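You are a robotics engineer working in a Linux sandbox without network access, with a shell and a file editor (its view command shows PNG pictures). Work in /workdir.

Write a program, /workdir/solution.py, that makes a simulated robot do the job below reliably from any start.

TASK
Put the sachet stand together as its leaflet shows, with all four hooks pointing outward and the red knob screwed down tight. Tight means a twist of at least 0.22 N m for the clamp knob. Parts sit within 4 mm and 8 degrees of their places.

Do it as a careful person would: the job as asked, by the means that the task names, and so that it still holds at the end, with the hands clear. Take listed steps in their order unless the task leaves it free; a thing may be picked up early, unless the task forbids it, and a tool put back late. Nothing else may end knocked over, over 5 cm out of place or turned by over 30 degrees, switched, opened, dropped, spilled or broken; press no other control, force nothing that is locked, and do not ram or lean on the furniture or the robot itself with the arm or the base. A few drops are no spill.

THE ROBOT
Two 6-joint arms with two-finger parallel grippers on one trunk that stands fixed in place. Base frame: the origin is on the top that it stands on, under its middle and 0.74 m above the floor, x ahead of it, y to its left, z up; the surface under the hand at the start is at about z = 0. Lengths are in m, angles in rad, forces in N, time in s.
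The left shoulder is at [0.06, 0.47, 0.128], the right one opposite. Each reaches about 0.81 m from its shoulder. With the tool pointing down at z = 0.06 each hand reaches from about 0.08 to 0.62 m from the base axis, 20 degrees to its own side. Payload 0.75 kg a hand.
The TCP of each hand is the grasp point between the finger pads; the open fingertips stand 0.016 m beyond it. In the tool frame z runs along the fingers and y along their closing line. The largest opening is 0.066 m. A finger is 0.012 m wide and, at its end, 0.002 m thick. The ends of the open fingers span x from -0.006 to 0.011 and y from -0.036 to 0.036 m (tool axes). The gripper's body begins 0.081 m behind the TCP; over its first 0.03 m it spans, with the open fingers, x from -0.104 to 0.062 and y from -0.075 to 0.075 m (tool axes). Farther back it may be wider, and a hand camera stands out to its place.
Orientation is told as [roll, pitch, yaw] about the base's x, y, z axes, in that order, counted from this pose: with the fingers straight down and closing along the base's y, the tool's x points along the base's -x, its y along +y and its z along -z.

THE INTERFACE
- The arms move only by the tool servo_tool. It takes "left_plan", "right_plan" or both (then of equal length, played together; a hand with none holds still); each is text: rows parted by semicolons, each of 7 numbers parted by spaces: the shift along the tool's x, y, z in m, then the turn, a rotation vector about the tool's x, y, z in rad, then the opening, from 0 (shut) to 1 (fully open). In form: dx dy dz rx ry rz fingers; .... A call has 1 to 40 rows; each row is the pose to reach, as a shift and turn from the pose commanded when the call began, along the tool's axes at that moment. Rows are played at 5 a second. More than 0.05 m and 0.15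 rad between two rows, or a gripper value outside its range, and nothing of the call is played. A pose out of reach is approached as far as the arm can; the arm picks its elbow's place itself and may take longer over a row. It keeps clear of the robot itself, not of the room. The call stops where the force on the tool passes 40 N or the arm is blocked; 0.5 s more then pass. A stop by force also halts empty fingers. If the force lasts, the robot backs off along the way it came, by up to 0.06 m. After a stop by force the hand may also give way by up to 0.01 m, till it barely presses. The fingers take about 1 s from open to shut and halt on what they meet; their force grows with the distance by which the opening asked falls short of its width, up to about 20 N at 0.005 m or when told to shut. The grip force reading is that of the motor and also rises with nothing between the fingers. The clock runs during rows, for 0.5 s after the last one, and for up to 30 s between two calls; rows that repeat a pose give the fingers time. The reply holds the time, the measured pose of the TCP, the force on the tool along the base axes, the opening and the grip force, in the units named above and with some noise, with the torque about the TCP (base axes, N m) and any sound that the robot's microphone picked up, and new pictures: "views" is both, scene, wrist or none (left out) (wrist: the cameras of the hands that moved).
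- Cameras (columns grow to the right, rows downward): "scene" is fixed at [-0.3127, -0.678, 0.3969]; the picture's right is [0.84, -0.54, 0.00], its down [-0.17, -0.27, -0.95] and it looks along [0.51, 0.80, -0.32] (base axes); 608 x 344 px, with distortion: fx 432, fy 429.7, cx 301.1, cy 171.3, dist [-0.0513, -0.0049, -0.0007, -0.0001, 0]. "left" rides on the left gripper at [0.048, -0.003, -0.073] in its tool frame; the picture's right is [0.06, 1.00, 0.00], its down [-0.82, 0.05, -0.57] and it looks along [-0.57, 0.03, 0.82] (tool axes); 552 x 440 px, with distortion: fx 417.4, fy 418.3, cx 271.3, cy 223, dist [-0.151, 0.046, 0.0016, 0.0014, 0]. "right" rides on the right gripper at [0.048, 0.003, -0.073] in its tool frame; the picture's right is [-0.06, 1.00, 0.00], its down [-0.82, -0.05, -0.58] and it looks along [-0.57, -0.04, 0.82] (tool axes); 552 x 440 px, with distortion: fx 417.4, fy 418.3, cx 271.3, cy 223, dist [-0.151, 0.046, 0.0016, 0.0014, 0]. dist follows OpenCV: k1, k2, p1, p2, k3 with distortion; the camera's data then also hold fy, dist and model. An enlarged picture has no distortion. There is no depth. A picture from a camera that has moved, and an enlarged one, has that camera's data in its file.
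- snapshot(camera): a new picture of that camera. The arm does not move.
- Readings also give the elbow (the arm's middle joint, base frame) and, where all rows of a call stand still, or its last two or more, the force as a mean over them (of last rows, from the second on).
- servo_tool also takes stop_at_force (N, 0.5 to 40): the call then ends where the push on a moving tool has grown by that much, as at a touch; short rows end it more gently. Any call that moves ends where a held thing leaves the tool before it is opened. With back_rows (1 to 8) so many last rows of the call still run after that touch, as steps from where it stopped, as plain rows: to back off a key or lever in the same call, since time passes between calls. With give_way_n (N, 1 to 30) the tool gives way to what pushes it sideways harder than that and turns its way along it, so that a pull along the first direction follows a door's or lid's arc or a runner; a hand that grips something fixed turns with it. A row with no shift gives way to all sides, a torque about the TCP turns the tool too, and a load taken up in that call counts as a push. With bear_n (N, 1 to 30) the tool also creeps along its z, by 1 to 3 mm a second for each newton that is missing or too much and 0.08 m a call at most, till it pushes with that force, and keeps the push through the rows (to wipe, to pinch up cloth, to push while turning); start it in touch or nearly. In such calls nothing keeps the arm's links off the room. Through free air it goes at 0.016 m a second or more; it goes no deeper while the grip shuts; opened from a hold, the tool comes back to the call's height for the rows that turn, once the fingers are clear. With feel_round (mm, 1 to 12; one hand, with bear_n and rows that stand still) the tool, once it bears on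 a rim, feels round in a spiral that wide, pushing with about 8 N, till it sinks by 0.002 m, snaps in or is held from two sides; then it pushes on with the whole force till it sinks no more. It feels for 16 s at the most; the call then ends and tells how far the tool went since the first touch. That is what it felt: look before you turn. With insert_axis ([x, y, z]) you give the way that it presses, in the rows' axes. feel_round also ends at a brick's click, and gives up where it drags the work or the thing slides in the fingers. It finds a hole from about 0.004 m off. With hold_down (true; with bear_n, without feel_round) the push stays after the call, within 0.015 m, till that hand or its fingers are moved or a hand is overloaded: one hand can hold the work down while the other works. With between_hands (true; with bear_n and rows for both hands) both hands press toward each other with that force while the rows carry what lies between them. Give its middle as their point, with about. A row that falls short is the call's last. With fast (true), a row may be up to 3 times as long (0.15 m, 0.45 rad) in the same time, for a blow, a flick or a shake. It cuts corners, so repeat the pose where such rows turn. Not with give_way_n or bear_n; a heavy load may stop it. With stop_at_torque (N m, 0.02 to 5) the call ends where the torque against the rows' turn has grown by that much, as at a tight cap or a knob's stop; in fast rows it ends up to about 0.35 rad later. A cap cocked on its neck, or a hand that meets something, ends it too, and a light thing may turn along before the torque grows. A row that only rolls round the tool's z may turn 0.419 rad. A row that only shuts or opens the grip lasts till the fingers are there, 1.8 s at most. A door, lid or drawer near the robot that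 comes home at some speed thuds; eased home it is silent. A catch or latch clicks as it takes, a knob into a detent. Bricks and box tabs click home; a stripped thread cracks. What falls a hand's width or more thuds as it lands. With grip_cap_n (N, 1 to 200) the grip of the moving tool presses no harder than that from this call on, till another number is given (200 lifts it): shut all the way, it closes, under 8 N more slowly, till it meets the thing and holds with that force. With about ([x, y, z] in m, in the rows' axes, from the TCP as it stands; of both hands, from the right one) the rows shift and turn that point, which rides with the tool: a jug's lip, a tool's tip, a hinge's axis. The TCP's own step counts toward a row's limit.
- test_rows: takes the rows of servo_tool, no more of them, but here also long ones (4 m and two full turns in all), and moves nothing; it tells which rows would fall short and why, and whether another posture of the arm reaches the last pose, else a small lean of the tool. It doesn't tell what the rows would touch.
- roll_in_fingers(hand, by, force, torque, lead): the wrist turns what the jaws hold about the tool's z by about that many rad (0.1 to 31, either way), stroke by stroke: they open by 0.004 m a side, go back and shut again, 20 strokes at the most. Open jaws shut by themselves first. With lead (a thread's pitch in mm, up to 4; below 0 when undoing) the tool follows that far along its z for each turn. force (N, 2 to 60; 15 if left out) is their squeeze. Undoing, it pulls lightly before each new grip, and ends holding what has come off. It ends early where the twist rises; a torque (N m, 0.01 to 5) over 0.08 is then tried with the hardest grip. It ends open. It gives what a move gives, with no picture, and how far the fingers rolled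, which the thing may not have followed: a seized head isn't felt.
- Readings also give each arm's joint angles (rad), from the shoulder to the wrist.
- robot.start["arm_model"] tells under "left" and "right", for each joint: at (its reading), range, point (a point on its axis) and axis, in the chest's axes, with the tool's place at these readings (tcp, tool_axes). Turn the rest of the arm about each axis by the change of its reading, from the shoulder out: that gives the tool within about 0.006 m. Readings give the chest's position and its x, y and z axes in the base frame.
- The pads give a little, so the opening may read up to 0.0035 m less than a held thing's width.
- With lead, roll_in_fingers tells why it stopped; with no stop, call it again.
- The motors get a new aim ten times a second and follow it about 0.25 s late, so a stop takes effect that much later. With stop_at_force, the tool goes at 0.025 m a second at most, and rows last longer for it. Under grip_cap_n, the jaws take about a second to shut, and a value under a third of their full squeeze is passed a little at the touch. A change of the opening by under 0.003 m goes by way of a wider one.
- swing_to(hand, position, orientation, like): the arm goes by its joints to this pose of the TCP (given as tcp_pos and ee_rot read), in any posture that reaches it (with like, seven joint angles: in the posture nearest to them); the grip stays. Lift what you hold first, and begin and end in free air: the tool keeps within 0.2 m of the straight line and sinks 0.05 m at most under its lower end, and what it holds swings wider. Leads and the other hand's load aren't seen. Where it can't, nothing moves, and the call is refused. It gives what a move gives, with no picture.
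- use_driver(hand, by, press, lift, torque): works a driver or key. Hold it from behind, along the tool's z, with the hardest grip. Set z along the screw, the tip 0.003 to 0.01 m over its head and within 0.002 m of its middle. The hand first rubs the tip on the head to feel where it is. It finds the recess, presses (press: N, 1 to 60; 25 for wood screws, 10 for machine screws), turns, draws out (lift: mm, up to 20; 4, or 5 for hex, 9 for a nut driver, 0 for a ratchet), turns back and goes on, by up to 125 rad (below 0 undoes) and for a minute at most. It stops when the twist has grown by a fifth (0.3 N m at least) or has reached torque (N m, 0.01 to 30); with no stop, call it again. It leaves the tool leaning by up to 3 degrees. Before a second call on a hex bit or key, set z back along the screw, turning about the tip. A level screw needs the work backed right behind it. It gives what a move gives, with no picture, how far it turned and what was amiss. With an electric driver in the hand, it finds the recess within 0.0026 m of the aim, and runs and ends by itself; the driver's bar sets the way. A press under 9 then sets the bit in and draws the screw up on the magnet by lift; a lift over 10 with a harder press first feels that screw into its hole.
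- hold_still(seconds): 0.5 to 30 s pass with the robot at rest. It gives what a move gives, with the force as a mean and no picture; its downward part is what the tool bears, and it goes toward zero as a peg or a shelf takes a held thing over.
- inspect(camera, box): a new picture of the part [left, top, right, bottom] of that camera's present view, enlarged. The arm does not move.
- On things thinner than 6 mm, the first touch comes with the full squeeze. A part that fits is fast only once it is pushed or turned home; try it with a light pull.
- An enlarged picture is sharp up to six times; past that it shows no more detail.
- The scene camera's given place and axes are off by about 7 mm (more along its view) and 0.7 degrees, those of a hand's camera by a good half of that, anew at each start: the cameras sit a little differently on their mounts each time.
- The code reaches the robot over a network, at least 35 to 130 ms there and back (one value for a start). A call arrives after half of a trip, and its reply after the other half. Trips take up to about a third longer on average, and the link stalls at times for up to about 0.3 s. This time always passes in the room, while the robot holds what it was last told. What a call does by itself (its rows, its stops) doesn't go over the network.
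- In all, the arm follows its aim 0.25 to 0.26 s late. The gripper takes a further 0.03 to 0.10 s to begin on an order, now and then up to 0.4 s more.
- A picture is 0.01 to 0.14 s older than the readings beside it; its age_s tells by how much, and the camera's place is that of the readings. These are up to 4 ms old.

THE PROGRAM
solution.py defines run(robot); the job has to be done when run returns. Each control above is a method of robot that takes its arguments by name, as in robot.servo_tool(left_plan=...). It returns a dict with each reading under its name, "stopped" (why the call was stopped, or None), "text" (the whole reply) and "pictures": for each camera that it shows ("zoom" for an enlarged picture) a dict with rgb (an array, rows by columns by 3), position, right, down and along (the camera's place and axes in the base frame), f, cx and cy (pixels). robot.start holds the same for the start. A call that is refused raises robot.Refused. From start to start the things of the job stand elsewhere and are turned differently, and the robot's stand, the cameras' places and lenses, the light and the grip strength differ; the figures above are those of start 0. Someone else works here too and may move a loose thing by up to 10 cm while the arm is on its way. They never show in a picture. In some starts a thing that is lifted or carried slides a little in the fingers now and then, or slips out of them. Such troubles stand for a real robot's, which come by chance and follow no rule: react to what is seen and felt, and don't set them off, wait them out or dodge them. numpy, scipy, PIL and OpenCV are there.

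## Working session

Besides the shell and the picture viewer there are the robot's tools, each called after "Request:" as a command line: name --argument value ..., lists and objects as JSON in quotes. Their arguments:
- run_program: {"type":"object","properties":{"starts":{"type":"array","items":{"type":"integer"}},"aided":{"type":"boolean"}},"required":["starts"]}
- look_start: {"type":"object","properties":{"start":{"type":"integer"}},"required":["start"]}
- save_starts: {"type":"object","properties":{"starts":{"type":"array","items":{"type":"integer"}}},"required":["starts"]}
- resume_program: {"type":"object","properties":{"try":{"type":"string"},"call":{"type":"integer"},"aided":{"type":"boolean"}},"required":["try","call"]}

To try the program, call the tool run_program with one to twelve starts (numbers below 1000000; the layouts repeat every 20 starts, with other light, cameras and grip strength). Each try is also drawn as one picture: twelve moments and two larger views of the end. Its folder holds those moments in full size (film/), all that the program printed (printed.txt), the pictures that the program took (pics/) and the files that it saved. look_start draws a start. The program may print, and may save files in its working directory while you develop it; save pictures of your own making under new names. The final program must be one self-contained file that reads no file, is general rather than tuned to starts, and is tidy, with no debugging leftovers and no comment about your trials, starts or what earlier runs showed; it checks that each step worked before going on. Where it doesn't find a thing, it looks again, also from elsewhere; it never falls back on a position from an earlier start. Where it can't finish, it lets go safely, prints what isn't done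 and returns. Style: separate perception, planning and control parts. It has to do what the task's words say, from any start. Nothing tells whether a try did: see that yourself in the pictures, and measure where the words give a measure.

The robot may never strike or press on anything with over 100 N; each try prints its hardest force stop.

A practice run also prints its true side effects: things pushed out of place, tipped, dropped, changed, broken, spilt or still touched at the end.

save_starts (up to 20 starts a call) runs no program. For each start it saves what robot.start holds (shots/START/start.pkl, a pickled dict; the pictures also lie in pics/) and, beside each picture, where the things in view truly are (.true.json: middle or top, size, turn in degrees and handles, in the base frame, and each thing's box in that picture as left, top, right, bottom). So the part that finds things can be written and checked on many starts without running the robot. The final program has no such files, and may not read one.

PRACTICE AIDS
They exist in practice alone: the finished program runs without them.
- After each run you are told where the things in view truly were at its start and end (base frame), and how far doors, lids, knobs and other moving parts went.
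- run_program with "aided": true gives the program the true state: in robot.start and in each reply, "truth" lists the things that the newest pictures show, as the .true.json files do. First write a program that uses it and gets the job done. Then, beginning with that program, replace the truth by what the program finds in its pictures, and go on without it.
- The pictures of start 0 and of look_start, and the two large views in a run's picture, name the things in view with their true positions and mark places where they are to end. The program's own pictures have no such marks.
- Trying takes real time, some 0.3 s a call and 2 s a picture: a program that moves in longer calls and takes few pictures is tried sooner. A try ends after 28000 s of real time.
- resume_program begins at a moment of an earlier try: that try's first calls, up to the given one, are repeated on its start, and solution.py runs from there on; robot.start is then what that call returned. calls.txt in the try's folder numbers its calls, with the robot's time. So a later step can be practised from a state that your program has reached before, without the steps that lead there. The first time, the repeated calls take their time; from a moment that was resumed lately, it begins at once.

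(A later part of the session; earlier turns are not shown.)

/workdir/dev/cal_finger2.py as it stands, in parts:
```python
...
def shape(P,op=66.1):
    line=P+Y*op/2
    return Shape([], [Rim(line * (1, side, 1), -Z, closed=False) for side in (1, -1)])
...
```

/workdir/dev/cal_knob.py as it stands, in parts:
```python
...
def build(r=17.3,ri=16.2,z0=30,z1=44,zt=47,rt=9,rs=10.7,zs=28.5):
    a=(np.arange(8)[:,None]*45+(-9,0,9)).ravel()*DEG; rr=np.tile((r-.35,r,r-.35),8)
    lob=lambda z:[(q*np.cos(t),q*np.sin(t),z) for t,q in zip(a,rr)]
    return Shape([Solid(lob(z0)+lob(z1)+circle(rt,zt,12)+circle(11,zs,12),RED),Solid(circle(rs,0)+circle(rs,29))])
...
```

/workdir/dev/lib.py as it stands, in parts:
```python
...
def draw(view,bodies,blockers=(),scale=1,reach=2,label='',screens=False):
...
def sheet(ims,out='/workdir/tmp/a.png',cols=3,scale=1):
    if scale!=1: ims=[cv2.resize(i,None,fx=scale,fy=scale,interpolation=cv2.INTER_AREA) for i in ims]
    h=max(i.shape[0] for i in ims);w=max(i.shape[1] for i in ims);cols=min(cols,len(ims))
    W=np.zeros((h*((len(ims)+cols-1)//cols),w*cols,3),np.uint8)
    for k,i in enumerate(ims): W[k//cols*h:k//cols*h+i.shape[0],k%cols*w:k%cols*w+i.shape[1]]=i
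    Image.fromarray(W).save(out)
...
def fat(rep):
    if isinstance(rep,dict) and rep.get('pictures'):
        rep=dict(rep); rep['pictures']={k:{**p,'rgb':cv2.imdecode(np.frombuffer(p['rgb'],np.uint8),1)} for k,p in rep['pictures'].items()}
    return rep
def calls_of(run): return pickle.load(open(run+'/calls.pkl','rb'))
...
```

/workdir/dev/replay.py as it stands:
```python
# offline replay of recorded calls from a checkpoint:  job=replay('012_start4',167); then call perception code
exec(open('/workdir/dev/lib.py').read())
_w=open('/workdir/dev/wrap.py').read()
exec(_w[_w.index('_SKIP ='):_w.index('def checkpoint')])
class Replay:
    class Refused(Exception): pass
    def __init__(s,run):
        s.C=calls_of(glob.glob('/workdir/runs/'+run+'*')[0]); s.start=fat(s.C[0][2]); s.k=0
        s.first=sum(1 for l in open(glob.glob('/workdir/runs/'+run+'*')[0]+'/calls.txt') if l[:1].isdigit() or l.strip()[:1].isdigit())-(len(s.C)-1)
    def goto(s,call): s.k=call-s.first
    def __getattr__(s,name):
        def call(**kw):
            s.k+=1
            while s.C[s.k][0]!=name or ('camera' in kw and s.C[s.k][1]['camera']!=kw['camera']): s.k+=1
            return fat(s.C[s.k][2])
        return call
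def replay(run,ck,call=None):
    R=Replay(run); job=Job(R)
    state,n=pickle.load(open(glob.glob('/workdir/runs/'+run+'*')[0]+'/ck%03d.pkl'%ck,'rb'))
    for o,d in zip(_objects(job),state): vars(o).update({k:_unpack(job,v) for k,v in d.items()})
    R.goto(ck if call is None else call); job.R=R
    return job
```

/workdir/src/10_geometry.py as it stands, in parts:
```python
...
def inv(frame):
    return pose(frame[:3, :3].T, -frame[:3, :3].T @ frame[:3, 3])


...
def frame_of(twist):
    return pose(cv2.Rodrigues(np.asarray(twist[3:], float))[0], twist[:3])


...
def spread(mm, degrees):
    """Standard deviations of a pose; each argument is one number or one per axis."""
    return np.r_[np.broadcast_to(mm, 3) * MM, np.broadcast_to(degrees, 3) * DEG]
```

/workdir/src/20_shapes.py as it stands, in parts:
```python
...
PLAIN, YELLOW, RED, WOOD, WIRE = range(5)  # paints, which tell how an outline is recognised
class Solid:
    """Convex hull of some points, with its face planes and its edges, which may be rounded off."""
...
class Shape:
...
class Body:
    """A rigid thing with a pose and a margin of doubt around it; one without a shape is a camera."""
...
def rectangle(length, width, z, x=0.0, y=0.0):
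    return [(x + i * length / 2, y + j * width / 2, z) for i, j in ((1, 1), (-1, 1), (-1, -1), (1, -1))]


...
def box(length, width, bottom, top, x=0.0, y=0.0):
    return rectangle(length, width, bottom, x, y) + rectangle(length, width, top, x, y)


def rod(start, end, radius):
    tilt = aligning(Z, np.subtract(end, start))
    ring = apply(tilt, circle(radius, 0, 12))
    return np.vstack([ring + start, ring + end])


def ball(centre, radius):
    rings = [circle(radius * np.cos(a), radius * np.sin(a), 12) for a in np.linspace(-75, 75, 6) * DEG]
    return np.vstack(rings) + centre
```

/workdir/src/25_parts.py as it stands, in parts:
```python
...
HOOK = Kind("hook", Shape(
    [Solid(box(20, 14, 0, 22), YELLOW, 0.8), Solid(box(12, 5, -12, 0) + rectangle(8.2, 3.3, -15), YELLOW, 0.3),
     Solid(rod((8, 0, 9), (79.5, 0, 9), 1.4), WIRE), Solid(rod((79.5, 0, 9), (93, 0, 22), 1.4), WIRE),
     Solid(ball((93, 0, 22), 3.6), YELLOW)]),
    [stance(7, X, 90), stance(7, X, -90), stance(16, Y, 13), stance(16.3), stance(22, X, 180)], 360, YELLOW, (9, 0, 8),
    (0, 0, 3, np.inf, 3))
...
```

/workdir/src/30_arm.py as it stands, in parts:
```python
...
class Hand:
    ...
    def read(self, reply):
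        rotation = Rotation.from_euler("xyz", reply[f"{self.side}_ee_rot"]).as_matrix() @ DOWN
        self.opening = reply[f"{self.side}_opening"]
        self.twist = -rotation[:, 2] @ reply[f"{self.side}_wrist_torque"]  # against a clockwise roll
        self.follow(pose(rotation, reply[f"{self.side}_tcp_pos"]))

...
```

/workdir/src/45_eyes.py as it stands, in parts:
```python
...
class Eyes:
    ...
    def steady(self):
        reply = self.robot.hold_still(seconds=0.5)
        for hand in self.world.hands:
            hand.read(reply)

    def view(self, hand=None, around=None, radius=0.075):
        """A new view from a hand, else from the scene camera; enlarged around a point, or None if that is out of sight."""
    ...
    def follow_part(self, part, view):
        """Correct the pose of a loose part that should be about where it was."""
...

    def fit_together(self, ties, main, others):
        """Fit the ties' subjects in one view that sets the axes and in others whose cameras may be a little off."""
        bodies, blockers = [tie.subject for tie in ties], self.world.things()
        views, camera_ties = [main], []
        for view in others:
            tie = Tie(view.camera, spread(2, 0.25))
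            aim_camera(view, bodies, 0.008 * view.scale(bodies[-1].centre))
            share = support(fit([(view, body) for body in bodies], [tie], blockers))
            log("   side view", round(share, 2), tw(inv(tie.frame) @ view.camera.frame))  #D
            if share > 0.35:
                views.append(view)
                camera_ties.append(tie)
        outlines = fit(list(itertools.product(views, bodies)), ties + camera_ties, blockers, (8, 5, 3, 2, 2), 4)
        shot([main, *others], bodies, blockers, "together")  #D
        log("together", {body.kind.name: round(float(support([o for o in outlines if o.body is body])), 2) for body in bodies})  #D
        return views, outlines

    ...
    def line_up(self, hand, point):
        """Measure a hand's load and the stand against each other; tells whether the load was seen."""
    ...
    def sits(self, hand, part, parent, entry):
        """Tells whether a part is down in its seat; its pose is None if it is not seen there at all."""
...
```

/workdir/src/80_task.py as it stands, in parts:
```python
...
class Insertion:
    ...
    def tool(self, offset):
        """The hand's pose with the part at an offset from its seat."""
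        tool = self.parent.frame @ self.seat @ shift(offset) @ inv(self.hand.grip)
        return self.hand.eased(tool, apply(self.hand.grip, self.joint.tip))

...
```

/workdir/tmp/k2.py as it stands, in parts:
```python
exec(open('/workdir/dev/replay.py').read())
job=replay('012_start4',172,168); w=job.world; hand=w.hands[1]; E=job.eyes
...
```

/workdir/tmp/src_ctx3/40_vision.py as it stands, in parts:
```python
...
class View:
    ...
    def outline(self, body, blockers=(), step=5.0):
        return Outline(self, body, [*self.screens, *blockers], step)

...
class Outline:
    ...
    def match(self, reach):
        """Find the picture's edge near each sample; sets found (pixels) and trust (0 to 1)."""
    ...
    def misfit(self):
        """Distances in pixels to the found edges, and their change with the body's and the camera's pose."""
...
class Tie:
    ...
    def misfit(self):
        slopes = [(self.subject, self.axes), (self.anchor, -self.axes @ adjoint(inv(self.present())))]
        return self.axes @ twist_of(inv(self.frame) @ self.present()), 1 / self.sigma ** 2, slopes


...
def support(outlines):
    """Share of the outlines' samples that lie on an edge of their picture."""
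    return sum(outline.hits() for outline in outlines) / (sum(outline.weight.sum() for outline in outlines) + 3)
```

View /workdir/tmp/a.png

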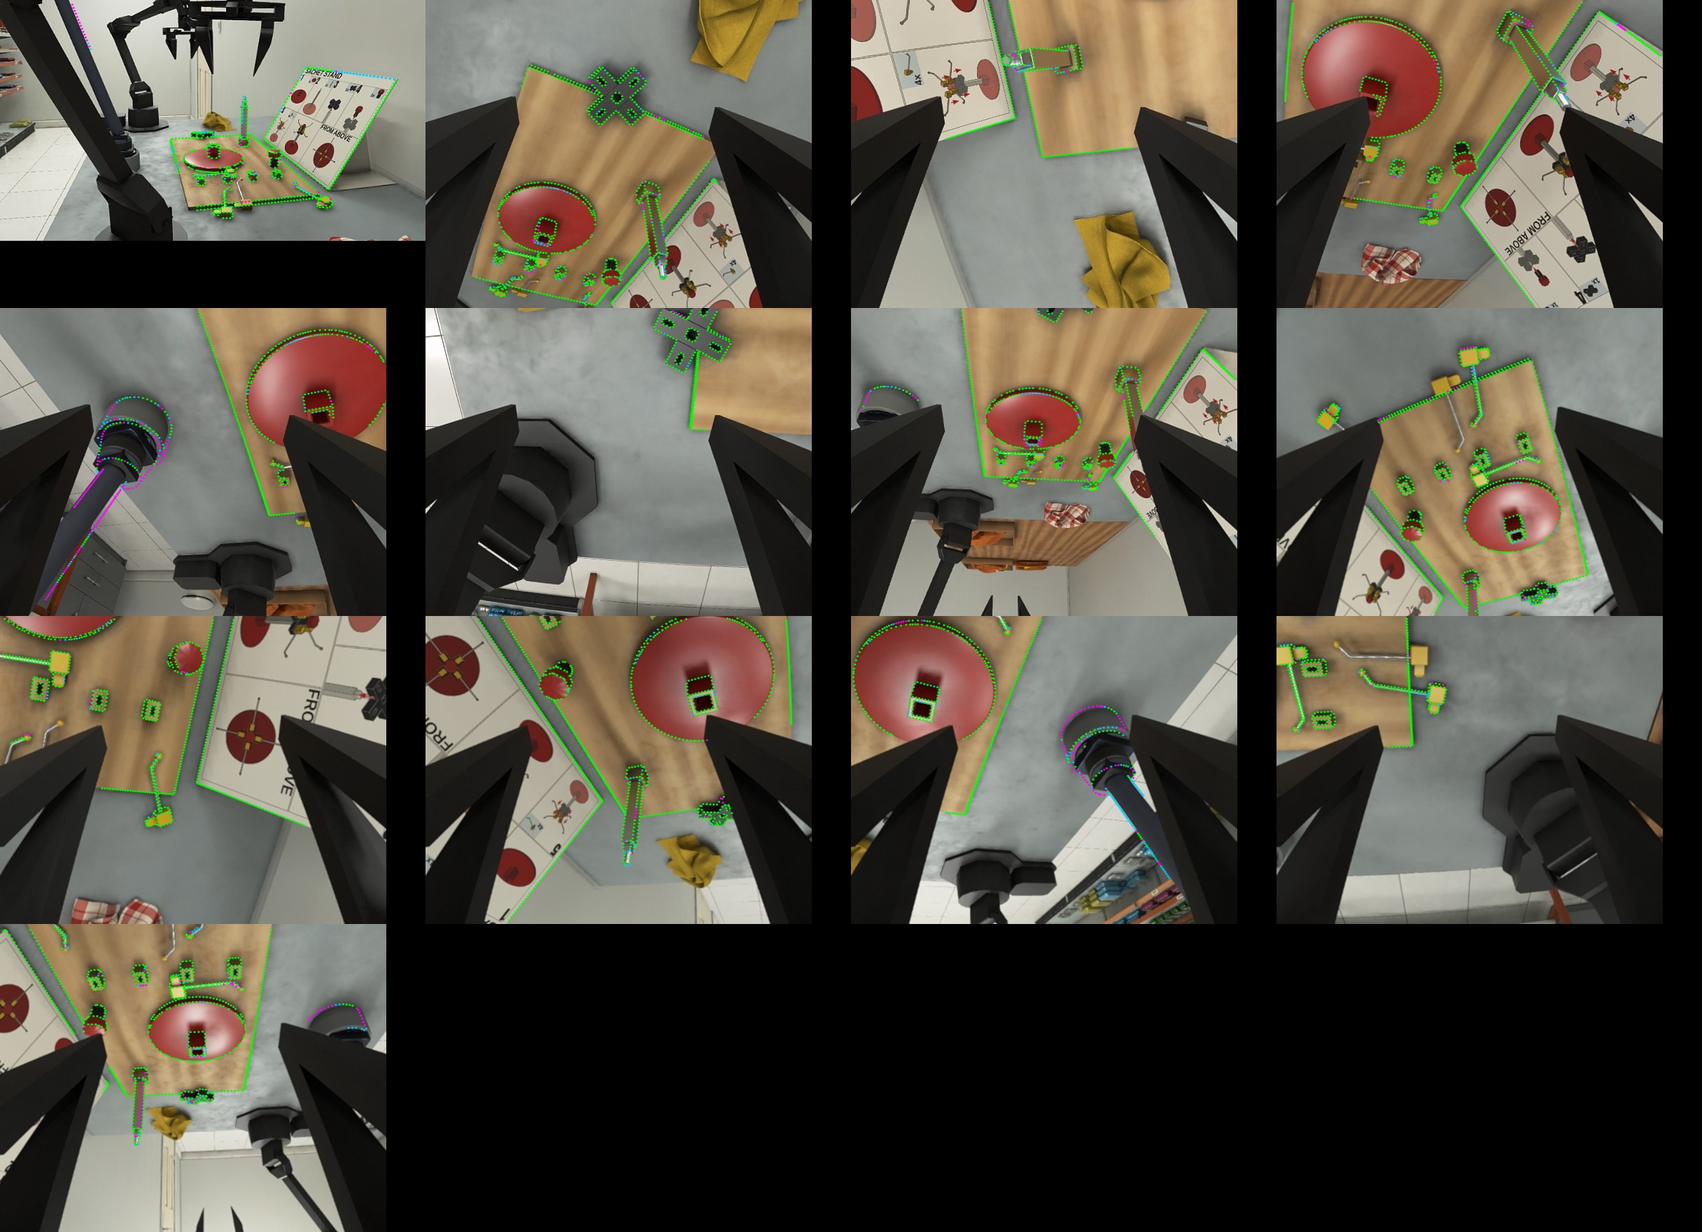

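```bash
cd /workdir && python3 - <<'E'
import json
for s in range(20):
    T=json.load(open(f'shots/{s}/pics/000_scene.true.json'))['things']
    print(s,[(round(t['centre'][2]*1e3),t['tilt'],[round(z*1e3) for z in t['foot_top_z']]) for t in T if 'hook' in t['name']])
E
cat dev/cal_hook.py dev/cal.py
python3 - <<'E'
exec(open('/workdir/dev/lib.py').read())
C=calls_of('/workdir/runs/016_start1')
ims=[]
for k,box_ in ((26,(300,30,460,200)),(38,(50,10,270,180)),(5,(290,240,390,330))):
    p=list(fat(C[k][2])['pictures'].values())[0]['rgb']; c=p[box_[1]:box_[3],box_[0]:box_[2]]; ims.append(cv2.resize(c,None,fx=500/c.shape[0],fy=500/c.shape[0],interpolation=cv2.INTER_CUBIC))
for k in (498,499,373,374,379): ims.append(list(fat(C[k][2])['pictures'].values())[0]['rgb'])
sheet(ims,cols=3)
E
```

```text
0 [(29, 0, [10, 47]), (7, 16, [-25, 40]), (16, 90, [9, 23]), (16, 90, [9, 23])]
1 [(16, 90, [0, 33]), (11, 90, [0, 22]), (16, 90, [9, 23]), (12, 90, [0, 23])]
2 [(12, 10, [-15, 39]), (16, 90, [9, 23]), (16, 90, [9, 23]), (16, 90, [9, 23])]
3 [(11, 90, [0, 23]), (7, 16, [-25, 40]), (16, 90, [9, 23]), (16, 90, [9, 23])]
4 [(16, 90, [9, 23]), (7, 16, [-25, 40]), (16, 90, [9, 23]), (16, 90, [9, 23])]
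5 [(16, 90, [9, 23]), (16, 90, [9, 23]), (16, 90, [9, 23]), (16, 90, [9, 23])]
6 [(16, 90, [9, 23]), (16, 90, [9, 23]), (16, 90, [9, 23]), (7, 16, [-25, 40])]
7 [(14, 90, [0, 27]), (16, 90, [9, 23]), (16, 90, [9, 23]), (10, 101, [-2, 21])]
8 [(14, 90, [0, 27]), (16, 90, [9, 23]), (7, 16, [-25, 40]), (16, 90, [9, 23])]
9 [(16, 90, [9, 23]), (16, 90, [9, 23]), (16, 90, [9, 23]), (11, 90, [0, 22])]
10 [(16, 90, [9, 23]), (7, 16, [-25, 40]), (29, 0, [10, 47]), (19, 83, [4, 35])]
11 [(16, 90, [9, 23]), (16, 90, [9, 23]), (16, 90, [9, 23]), (16, 90, [9, 23])]
12 [(16, 90, [9, 23]), (7, 16, [-25, 40]), (16, 90, [9, 23]), (16, 90, [9, 23])]
13 [(11, 90, [0, 23]), (7, 16, [-25, 40]), (16, 90, [9, 23]), (29, 0, [10, 47])]
14 [(16, 90, [9, 23]), (16, 90, [9, 23]), (16, 90, [9, 23]), (16, 90, [9, 23])]
15 [(12, 10, [-15, 39]), (12, 90, [0, 25]), (16, 90, [9, 23]), (16, 90, [9, 23])]
16 [(16, 90, [9, 23]), (7, 16, [-25, 40]), (16, 90, [9, 23]), (29, 0, [10, 47])]
17 [(13, 98, [0, 25]), (7, 16, [-25, 40]), (16, 90, [9, 23]), (16, 90, [9, 23])]
18 [(12, 10, [-15, 39]), (11, 90, [0, 21]), (16, 90, [9, 23]), (16, 90, [9, 23])]
19 [(13, 90, [0, 25]), (7, 16, [-25, 40]), (16, 16, [-16, 49]), (16, 90, [9, 23])]
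exec(open('/workdir/dev/cal.py').read())
def hook(bl=20,bw=14,bh=22,bev=.9,tl=12,tw_=5,th=15,tap=3,tx=1.8,ty=.9,tr=.3,rz=9,rr=1.2,bx=80,bz=9,ex=93,ez=22,br=3.6):
    return Shape([Solid(box(bl,bw,0,bh),YELLOW,bev),
      Solid(box(tl,tw_,-th+tap,0)+rectangle(tl-2*tx,tw_-2*ty,-th),YELLOW,tr),
      Solid(rod((8,0,rz),(bx,0,bz),rr),WIRE),Solid(rod((bx,0,bz),(ex,0,ez),rr),WIRE),Solid(ball((ex,0,ez),br),YELLOW)])
import inspect
P={k:v.default for k,v in inspect.signature(hook).parameters.items()}
def truthframe(c,yaw,roll): return shift(c)@turn(Z,yaw*DEG)@turn(X,roll*DEG)@shift(-.0415,0,-.0035)
V0=loadviews('runs/004_start10',['hookholder','hook'])
V=[];Fs=[]
import copy
for F,idx in((truthframe([.334,-.218,.029],-90,0),[0,2,4]),(truthframe([.271,-.259,.016],-111,90),[4,6,8,10])):
  for i in idx:
    v=copy.copy(V0[i]); v.camera=Body(None,v.cam0); best=None
    for G in([F] if F[2,2]>.5 else [F,truthframe([.271,-.259,.016],-111,-90)]):
        v.camera.frame=v.cam0; b=Body(hook(**P),G); sc=aim(v,[b],50,depths=(-.01,0,.01))
        if best is None or sc>best[0]: best=(sc,v.camera.frame,b)
    sc,v.camera.frame,b=best
    s=fit([(v,b)],[Tie(v.camera,spread(6,3))],[fingers_of(v)],(12,10,8,5))
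    print(v.tag,round(sc,2),s,tw(inv(v.cam0)@v.camera.frame))
    V.append(v);Fs.append(b.frame)
    z=copy.copy(V0[i+1]); z.camera=Body(None,v.camera.frame); V.append(z);Fs.append(b.frame)
for k in range(3): P=calibrate(hook,P,[k for k in P if k not in('bh','rr','tr')],V,Fs,(10,8,6,4,3,2) if k==0 else (5,4,3,2))
sheet([draw(v,[Body(hook(**P),F)],[fingers_of(v)],1) for v,F in list(zip(V,Fs))[:18] ][::2],'tmp/b.png',3)
sheet([draw(v,[Body(hook(**P),F)],[fingers_of(v)],1) for v,F in list(zip(V,Fs))[:18] ][1::2],'tmp/a.png',3)
exec(open('/workdir/dev/lib.py').read())
from scipy.optimize import least_squares
def readpose(r,side): return pose(Rotation.from_euler('xyz',r[side+'_ee_rot']).as_matrix()@DOWN,r[side+'_tcp_pos'])
def finger_shape(op):
    S=[]
    for s in(-1,1):
        P=[(x,s*(y+op/2),z) for x,y,z in [(6.5,0,21.7),(-3.1,0,21.7),(6.5,2,21.7),(-3.1,2,21.7),(27,4.6,-35),(27,4.6,-48),(27,22,-35),(27,22,-48),(-24,4.6,-35),(-24,22,-35),(-16,5,-75),(18,5,-75),(18,22,-75),(-16,22,-75)]]
        S.append(Solid(P))
    return Shape(S)
def loadviews(run,tags,idx=None):
    d=pickle.load(open(run+'/log.pkl','rb')); out=[]; last=None
    for e in d['log']:
        r=e['rep']
        if e['side']+'_tcp_pos' in r: last=r
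        if not r.get('pictures'): continue
        if tags and e['tag'].replace('_z','') not in tags: continue
        z='zoom' in r['pictures']
        p=r['pictures']['zoom' if z else e['side']]
        v=View(p,Body(None,campose(p))); v.tag=e['tag']; v.side=e['side']; v.read=readpose(last,e['side']); v.op=last[e['side']+'_opening']*1e3; v.rep=last; v.zoom=z; v.cam0=campose(p)
        v.mount=inv(v.read)@v.cam0
        out.append(v)
    return out
def fingers_of(v,margin=.003): return Body(finger_shape(v.op),v.camera.frame@inv(v.mount),margin=margin)
def aim(v,bodies,reach,coarse=3,rolls=(-3,0,3),depths=(0,)):
    best=None; C=v.camera.frame
    for a in rolls:
      for dz in depths:
        v.camera.frame=C@turn(Z,a*DEG)@shift(0,0,dz)
        os_=[Outline(v,b,[fingers_of(v)]+bodies,6) for b in bodies]; o=os_[0]
        for k in('pixels','normals','paint'): setattr(o,k,np.concatenate([getattr(x,k) for x in os_]))
        s,sc=o.best_shift(reach,coarse)
        if best is None or sc>best[0]:
            m=(o.pixels.mean(0)-v.centre)/v.focal if len(o.pixels) else np.zeros(2)
            best=(sc,v.camera.frame@aligning(np.r_[m+s/v.focal,1],np.r_[m,1]))
    v.camera.frame=best[1]; return best[0]
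def calibrate(build,P,free,views,frames,reaches=(5,3,2,2),extra=(),verbose=True):
    """views[i] sees shape at frames[i]; each camera pose free"""
    P=dict(P)
    for reach in reaches:
        S=build(**P); O=[]
        for v,F in zip(views,frames):
            O.append(Outline(v,Body(S,F),[fingers_of(v),*extra],4).match(reach))
        J=[];r=[];w=[];n=len(free);m=len(views)
        SS=[build(**{**P,k:P[k]+.01}) for k in free]; dS=[s.points-S.points for s in SS]; dr=[dict(zip(s.owner,s.rounding)) for s in SS]
        x=np.zeros(n+6*m)
        for i,o in enumerate(O):
            if len(o.pixels)==0: continue
            e,Jb,Jc=o.misfit(); j=np.zeros((len(e),n+6*m)); j[:,n+6*i:n+6*i+6]=Jc
            for k in range(n):
                dp=(dS[k][S.tail[o.edge]]*(1-o.share)+dS[k][S.head[o.edge]]*o.share+o.bulge*(np.array([dr[k][w] for w in S.owner[o.edge]])-S.rounding[o.edge])[:,None])/.01
                j[:,k]=(Jb[:,:3]*dp).sum(1)
            J.append(j);r.append(e);w.append(o.trust*o.weight)
        J=np.vstack(J);r=np.concatenate(r);w0=np.concatenate(w)
        for it in range(6):
            e=r+J@x; w=w0/(1+(e/(.35*reach))**2)**2
            H=J.T@(J*w[:,None])+np.diag(np.r_[np.full(n,.3),np.tile(1/spread(5,3)**2,m)])
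            x=-np.linalg.solve(H,J.T@(w*r))
        for k,f in enumerate(free): P[f]+=x[k]
        for i,v in enumerate(views): v.camera.frame=v.camera.frame@frame_of(x[n+6*i:n+6*i+6])
    sd=np.sqrt(np.diag(np.linalg.inv(H)))
    if verbose: print({f:'%.2f+-%.2f'%(P[f],sd[k]) for k,f in enumerate(free)},'rms %.2f'%np.sqrt((w*e*e).sum()/w.sum()))
    return P
```

View /workdir/tmp/a.png

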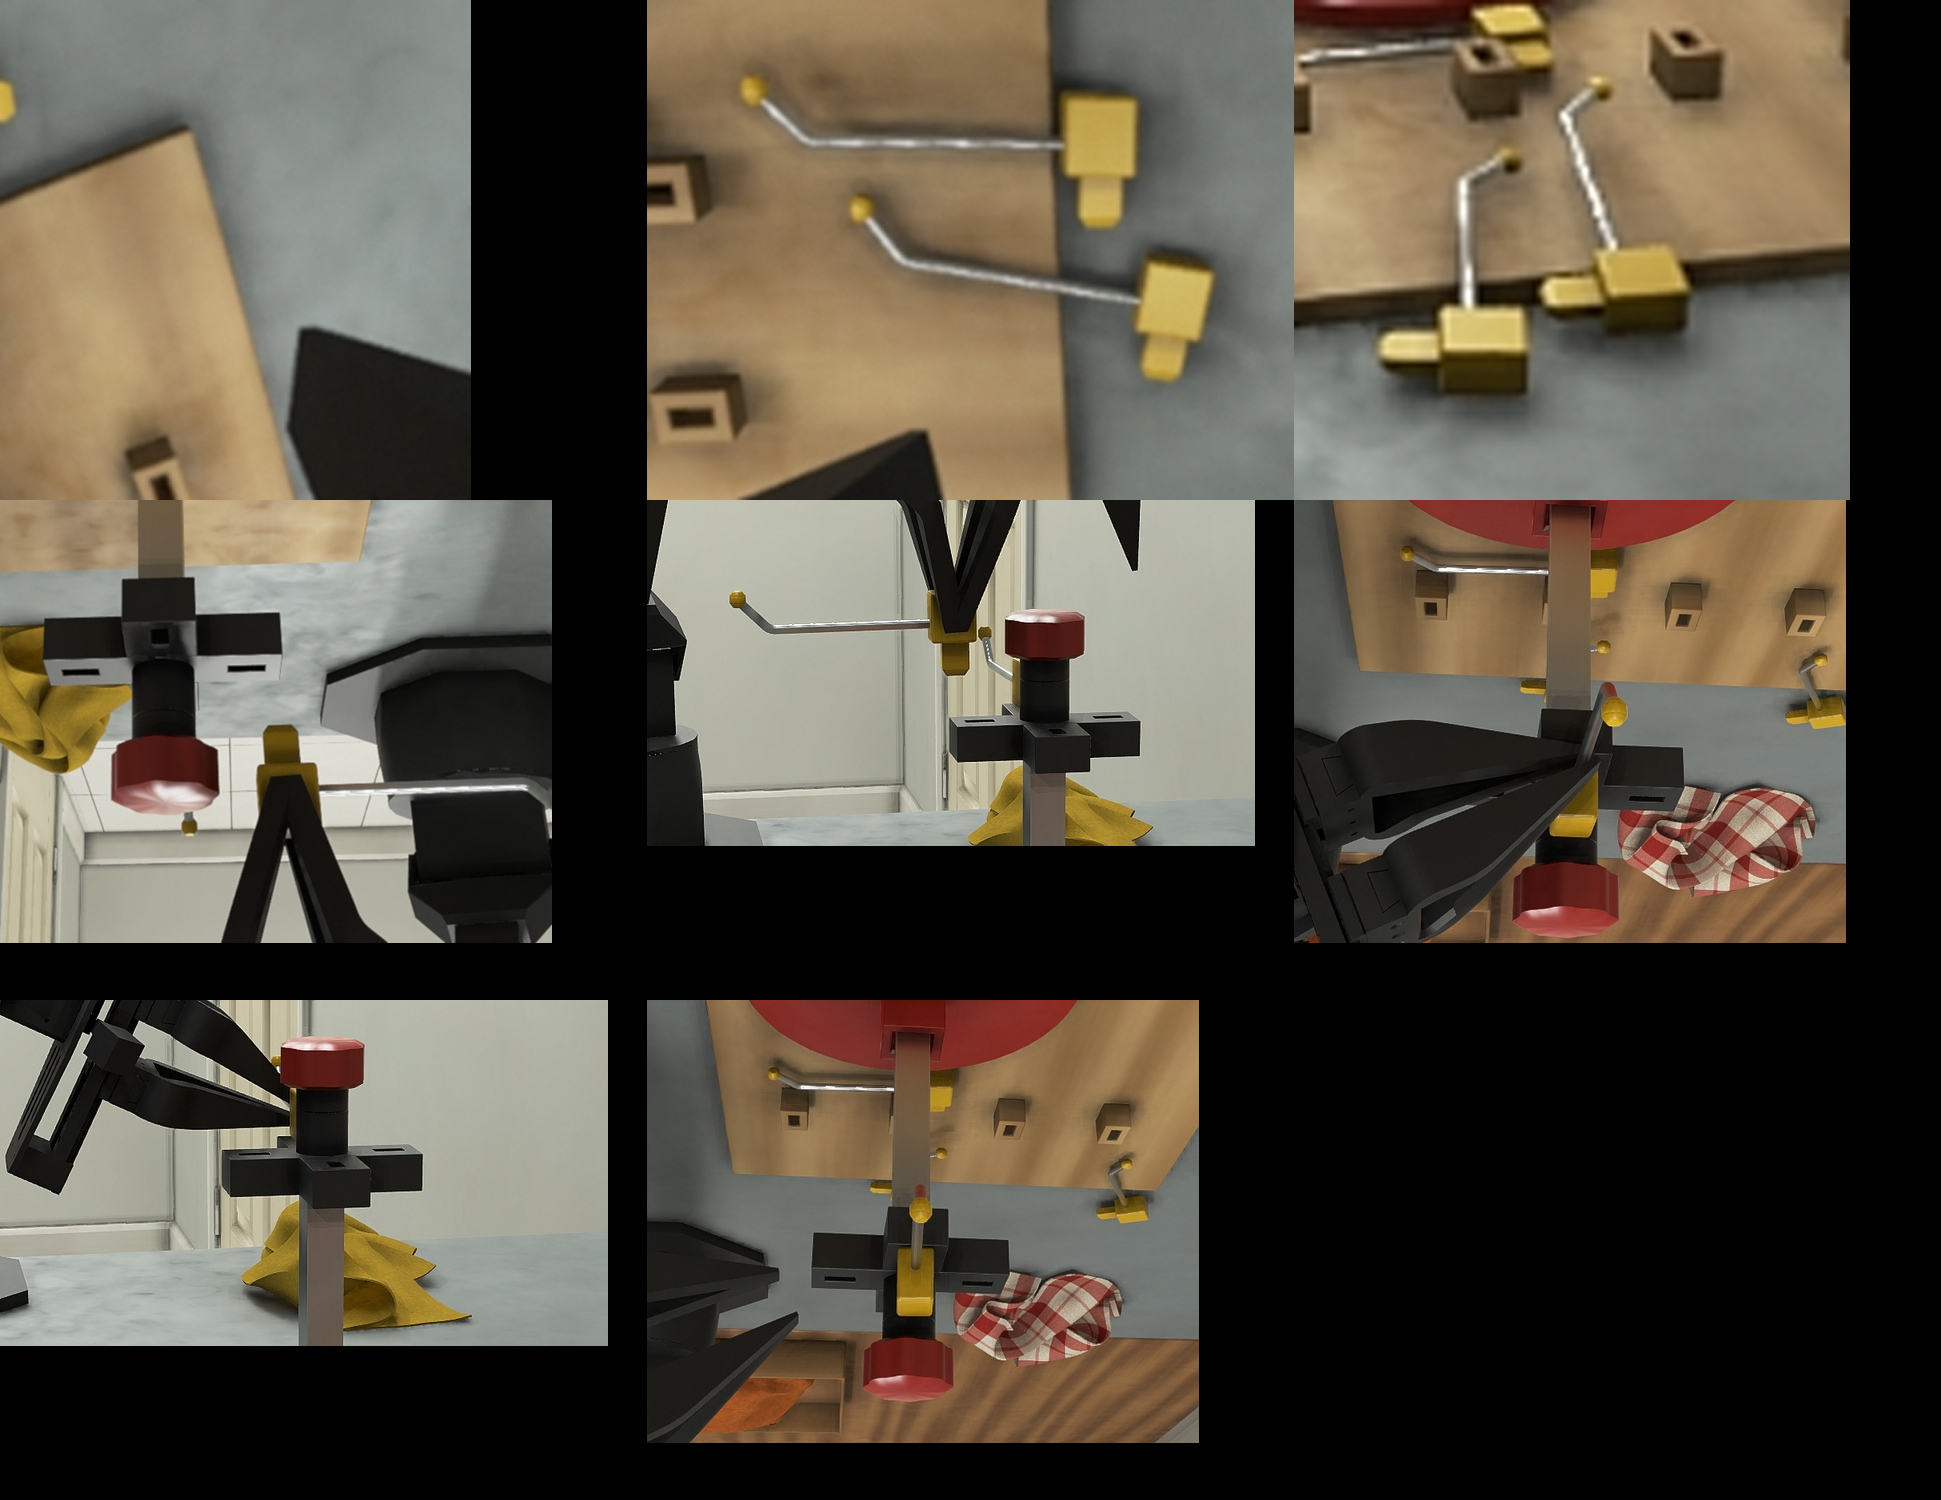

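```bash
cd /workdir && cp -r src tmp/src_ctx4 && cat > dev/cal_hook2.py <<'E'
exec(open('/workdir/dev/replay.py').read())
def log(*a): pass
S=[]
def shot(views,bodies,blockers,label):
    if label in('together','sits','follow','load'):
        for v in views:
            for b in bodies:
                if b.shape is HOOK.shape and b.frame is not None:
                    o=v.outline(b,blockers)
                    if o.weight.sum()>25 and support([o])>.5: S.append((v,b.frame.copy(),[Body(x.shape,x.frame,x.margin) for x in blockers if x is not b],label)); 
def at(job,call):
    r=job.R.C[call][2]
    for h in job.world.hands: h.read(r)
job=replay('016_start1',494,495); w=job.world; job.eyes.line_up(w.hands[0],w.hands[0].load.centre)
job=replay('016_start1',353,355); w=job.world; job.eyes.line_up(w.hands[1],w.hands[1].load.centre)
job=replay('016_start1',380,376); w=job.world; h=[k for k in w.hooks if k.parent][0]; h.parent=None; job.eyes.sits(w.hands[1],h,w.hub,.015)
for run,ck,calls in(('016_start1',380,(382,389)),('016_start1',417,(419,425)),('016_start1',454,(456,460)),('016_start3',293,(295,300)),('016_start3',329,(331,335)),('016_start3',411,(413,417))):
  for c in calls:
    job=replay(run,ck,c); w=job.world; job.eyes.steady(); hand=w.hands[job.R.C[c+2][1]['camera']=='right']
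    p=min((k for k in w.hooks if k.frame is not None),key=lambda k:np.linalg.norm(k.centre-hand.tool[:3,3]))
    job.eyes.follow_part(p,job.eyes.view(hand))
def hook(bl=20,bw=14,bh=22,bev=.8,tl=12,tw_=5,th=15,tap=3,tx=1.9,ty=.85,tr=.3,rz=9,rr=1.8,bx=79.5,bz=9,ex=93,ez=22,br=3.6):
    return Shape([Solid(box(bl,bw,0,bh),YELLOW,bev),
      Solid(box(tl,tw_,-th+tap,0)+rectangle(tl-2*tx,tw_-2*ty,-th),YELLOW,tr),
      Solid(rod((8,0,rz),(bx,0,bz),rr),WIRE),Solid(rod((bx,0,bz),(ex,0,ez),rr),WIRE),Solid(ball((ex,0,ez),br),YELLOW)])
def calibrate(build,P,free,S,reaches=(5,3,2,2)):
    P=dict(P)
    for reach in reaches:
        Sh=build(**P); O=[v.outline(Body(Sh,F),B,4).match(reach) for v,F,B,_ in S]
        J=[];r=[];w=[];n=len(free);m=len(S)
        SS=[build(**{**P,k:P[k]+.01}) for k in free]; dS=[s.points-Sh.points for s in SS]; dr=[dict(zip(s.owner,s.rounding)) for s in SS]
        x=np.zeros(n+6*m)
        for i,o in enumerate(O):
            e,Jb,Jc=o.misfit(); j=np.zeros((len(e),n+6*m)); j[:,n+6*i:n+6*i+6]=Jb
            for k in range(n):
                dp=(dS[k][Sh.tail[o.edge]]*(1-o.share)+dS[k][Sh.head[o.edge]]*o.share+o.bulge*(np.array([dr[k][w] for w in Sh.owner[o.edge]])-Sh.rounding[o.edge])[:,None])/.01
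                j[:,k]=(Jb[:,:3]*dp).sum(1)
            J.append(j);r.append(e);w.append(o.trust*np.maximum(o.weight,.3))
        J=np.vstack(J);r=np.concatenate(r);w0=np.concatenate(w)
        for it in range(6):
            e=r+J@x; w=w0/(1+(e/(.35*reach))**2)**2
            H=J.T@(J*w[:,None])+np.diag(np.r_[np.full(n,.3),np.tile(1/spread(2,3)**2,m)])
            x=-np.linalg.solve(H,J.T@(w*r))
        for k,f in enumerate(free): P[f]+=x[k]
        for i in range(m): S[i]=(S[i][0],S[i][1]@frame_of(x[n+6*i:n+6*i+6]),*S[i][2:])
    sd=np.sqrt(np.diag(np.linalg.inv(H)))
    print({f:'%.2f+-%.2f'%(P[f],sd[k]) for k,f in enumerate(free)},'rms %.2f'%np.sqrt((w*e*e).sum()/w.sum()),np.round([support([o]) for o in O],2))
    return P
import inspect
P={k:v.default for k,v in inspect.signature(hook).parameters.items()}
for k in range(3): P=calibrate(hook,P,[k for k in P if k not in('bh',)],S,(6,4,3,2) if k==0 else (3,2,2))
sheet([draw(v,[Body(hook(**P),F)],B,1) for v,F,B,_ in S][:12],cols=4,scale=.85)
E
python3 dev/cal_hook2.py
```

```text
Traceback (most recent call last):
  File "/workdir/dev/cal_hook2.py", line 14, in <module>
    job=replay('016_start1',494,495); w=job.world; job.eyes.line_up(w.hands[0],w.hands[0].load.centre)
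                                                   ~~~~~~~~~~~~~~~~^^^^^^^^^^^^^^^^^^^^^^^^^^^^^^^^^^^
  File "/workdir/src/45_eyes.py", line 307, in line_up
    self.follow_load(hand, main)
    ~~~~~~~~~~~~~~~~^^^^^^^^^^^^
  File "/workdir/src/45_eyes.py", line 268, in follow_load
    shot([view], [hand.load], self.world.things(), "load")  #D
    ~~~~^^^^^^^^^^^^^^^^^^^^^^^^^^^^^^^^^^^^^^^^^^^^^^^^^^
  File "/workdir/dev/cal_hook2.py", line 10, in shot
    if o.weight.sum()>25 and support([o])>.5: S.append((v,b.frame.copy(),[Body(x.shape,x.frame,x.margin) for x in blockers if x is not b],label));
                             ~~~~~~~^^^^^
  File "/workdir/src/40_vision.py", line 297, in support
    return sum(outline.hits() for outline in outlines) / (sum(outline.weight.sum() for outline in outlines) + 3)
           ~~~^^^^^^^^^^^^^^^^^^^^^^^^^^^^^^^^^^^^^^^^
  File "/workdir/src/40_vision.py", line 297, in <genexpr>
    return sum(outline.hits() for outline in outlines) / (sum(outline.weight.sum() for outline in outlines) + 3)
               ~~~~~~~~~~~~^^
  File "/workdir/src/40_vision.py", line 203, in hits
    return (self.trust * (np.abs(self.misfit()[0]) < 1.2)) @ self.weight
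            ^^^^^^^^^^
AttributeError: 'Outline' object has no attribute 'trust'
```

View /workdir/tmp/a.png

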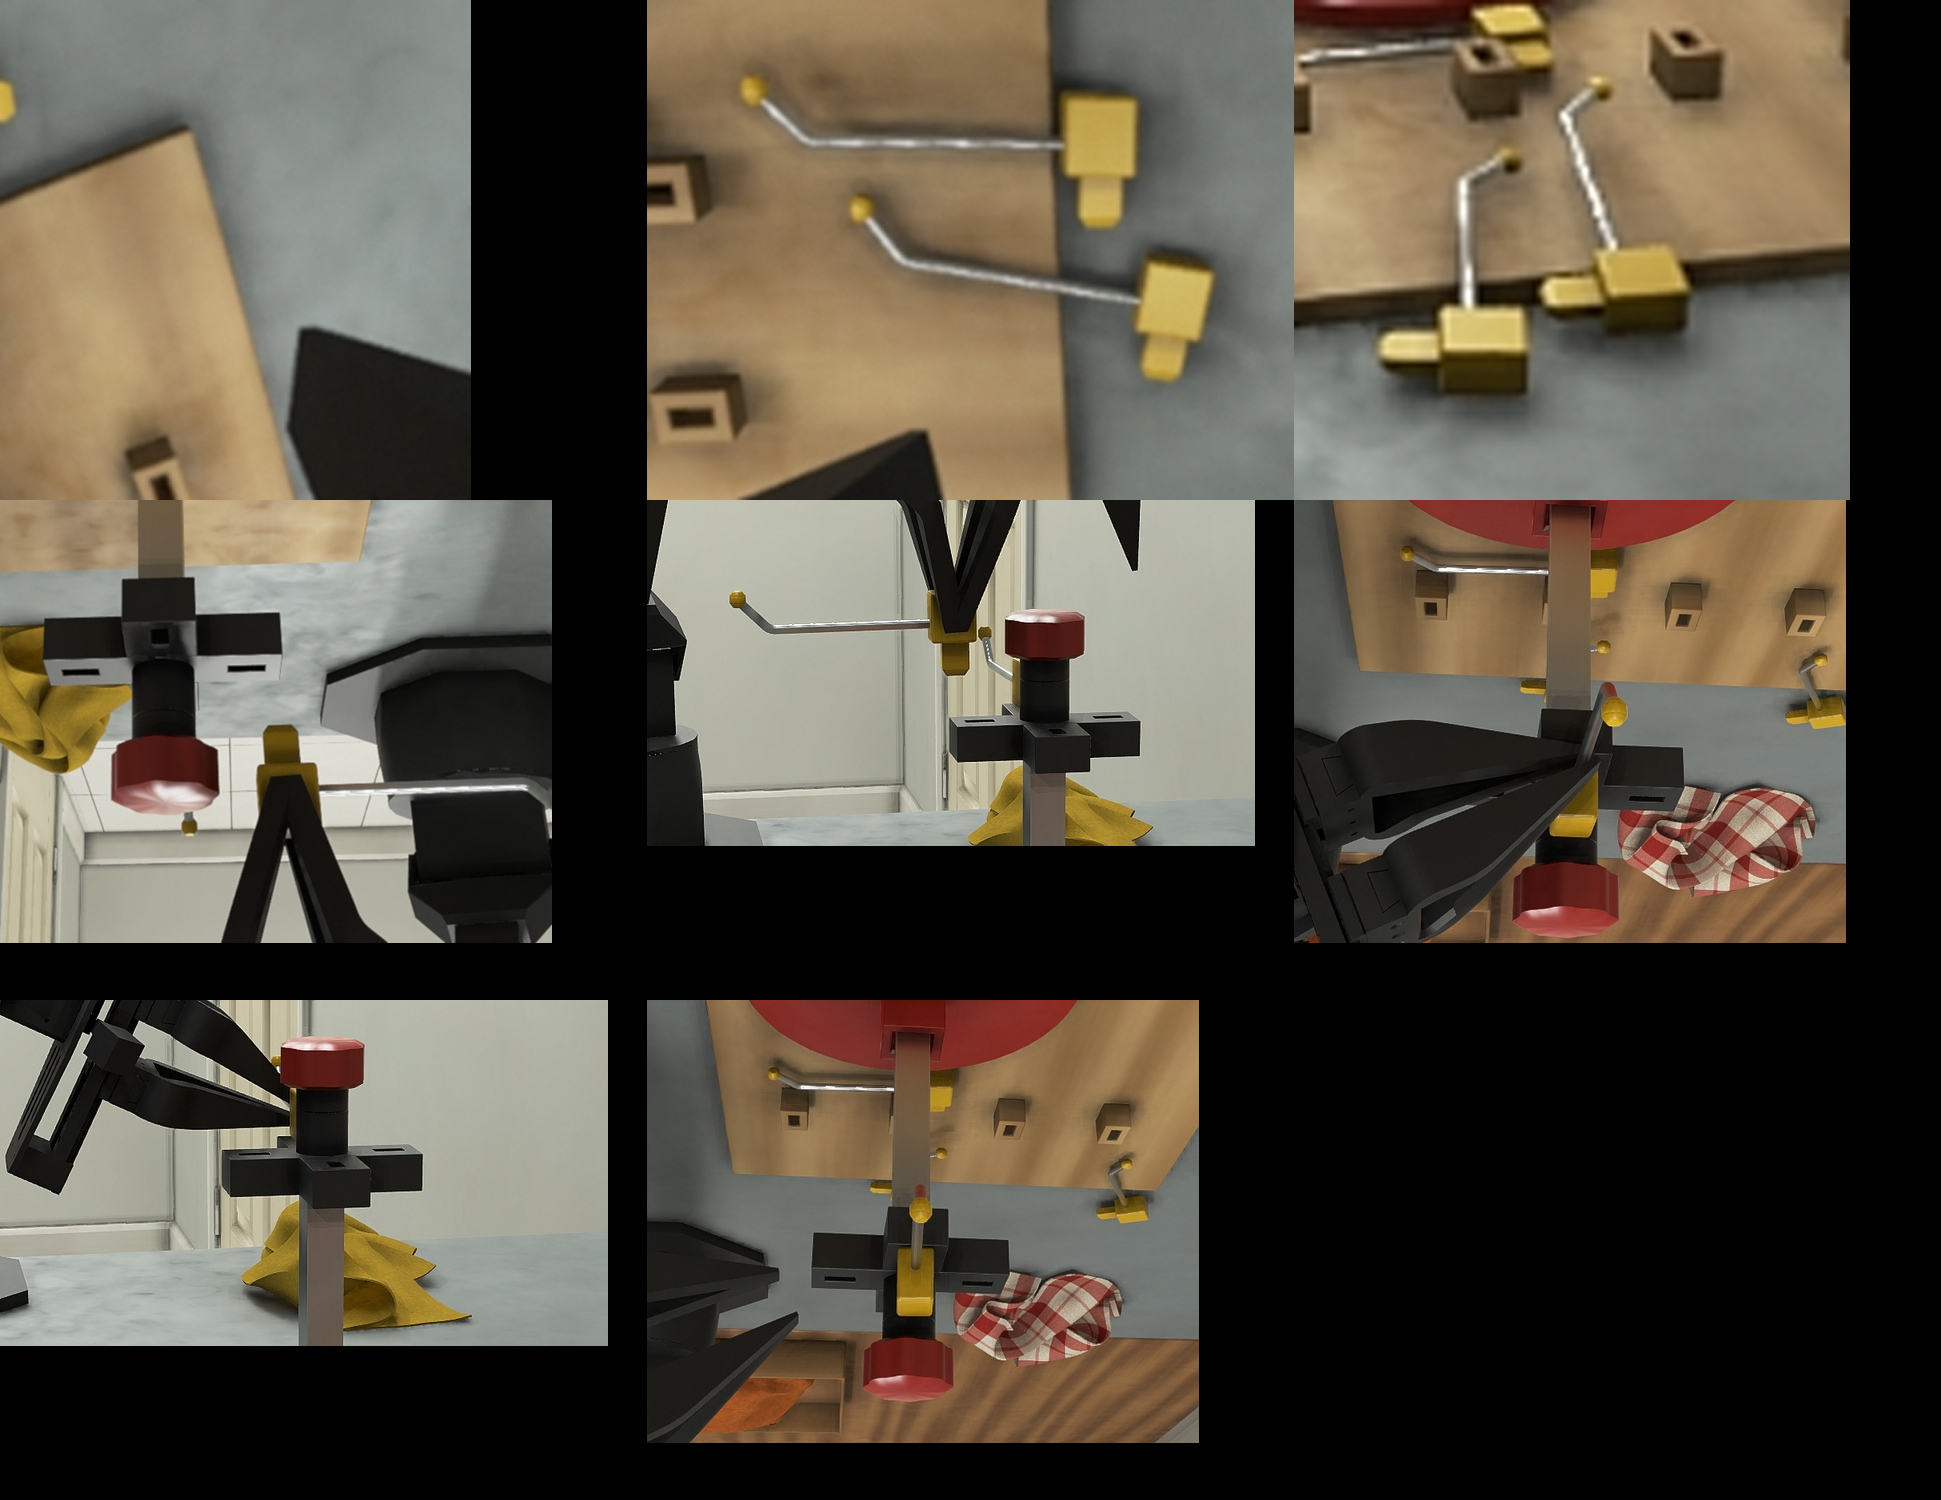

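```bash
cd /workdir && sed -i 's/o=v.outline(b,blockers)$/o=v.outline(b,blockers).match(2)/' dev/cal_hook2.py && python3 dev/cal_hook2.py
```

```text
Traceback (most recent call last):
  File "/workdir/dev/cal_hook2.py", line 21, in <module>
    job.eyes.follow_part(p,job.eyes.view(hand))
    ~~~~~~~~~~~~~~~~~~~~^^^^^^^^^^^^^^^^^^^^^^^
  File "/workdir/src/45_eyes.py", line 260, in follow_part
    raise Setback(f"the {part.kind.name} is not where it was")
Setback: the hook is not where it was
```

```bash
cd /workdir && sed -i 's/^    job.eyes.follow_part(p,job.eyes.view(hand))/    try: job.eyes.follow_part(p,job.eyes.view(hand))\n    except Setback: print("skip",run,c)/' dev/cal_hook2.py && python3 dev/cal_hook2.py
```

```text
skip 016_start3 300
skip 016_start3 335
skip 016_start3 417
{'bl': '20.24+-0.07', 'bw': '14.05+-0.09', 'bev': '1.79+-0.15', 'tl': '11.48+-0.18', 'tw_': '4.90+-0.34', 'th': '15.45+-0.23', 'tap': '2.28+-0.37', 'tx': '2.79+-0.58', 'ty': '0.89+-0.48', 'tr': '0.15+-0.51', 'rz': '7.99+-0.08', 'rr': '2.01+-0.02', 'bx': '78.45+-0.32', 'bz': '9.30+-0.24', 'ex': '91.49+-0.30', 'ez': '24.20+-0.33', 'br': '3.80+-0.07'} rms 0.27 [0.87 0.87 0.74 0.83 0.73 0.73 0.62 0.64 0.92 0.73 0.78 0.93 0.89 0.84 0.77 0.81]
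{'bl': '20.24+-0.07', 'bw': '14.05+-0.09', 'bev': '1.90+-0.15', 'tl': '11.47+-0.17', 'tw_': '4.93+-0.33', 'th': '15.43+-0.21', 'tap': '2.69+-0.41', 'tx': '2.06+-0.40', 'ty': '0.89+-0.35', 'tr': '0.19+-0.50', 'rz': '7.94+-0.08', 'rr': '2.02+-0.02', 'bx': '78.37+-0.34', 'bz': '9.26+-0.24', 'ex': '91.31+-0.30', 'ez': '24.12+-0.34', 'br': '3.78+-0.07'} rms 0.26 [0.84 0.84 0.79 0.81 0.73 0.72 0.6  0.65 0.92 0.85 0.79 0.95 0.9  0.79 0.85 0.8 ]
{'bl': '20.26+-0.07', 'bw': '14.12+-0.08', 'bev': '1.87+-0.15', 'tl': '11.55+-0.18', 'tw_': '5.06+-0.34', 'th': '15.42+-0.21', 'tap': '2.75+-0.47', 'tx': '2.00+-0.41', 'ty': '0.72+-0.38', 'tr': '0.43+-0.51', 'rz': '7.87+-0.08', 'rr': '2.04+-0.02', 'bx': '78.32+-0.33', 'bz': '9.18+-0.24', 'ex': '91.20+-0.31', 'ez': '23.96+-0.34', 'br': '3.84+-0.06'} rms 0.26 [0.87 0.87 0.79 0.82 0.73 0.73 0.66 0.83 0.87 0.9  0.81 0.95 0.89 0.83 0.78 0.79]
```

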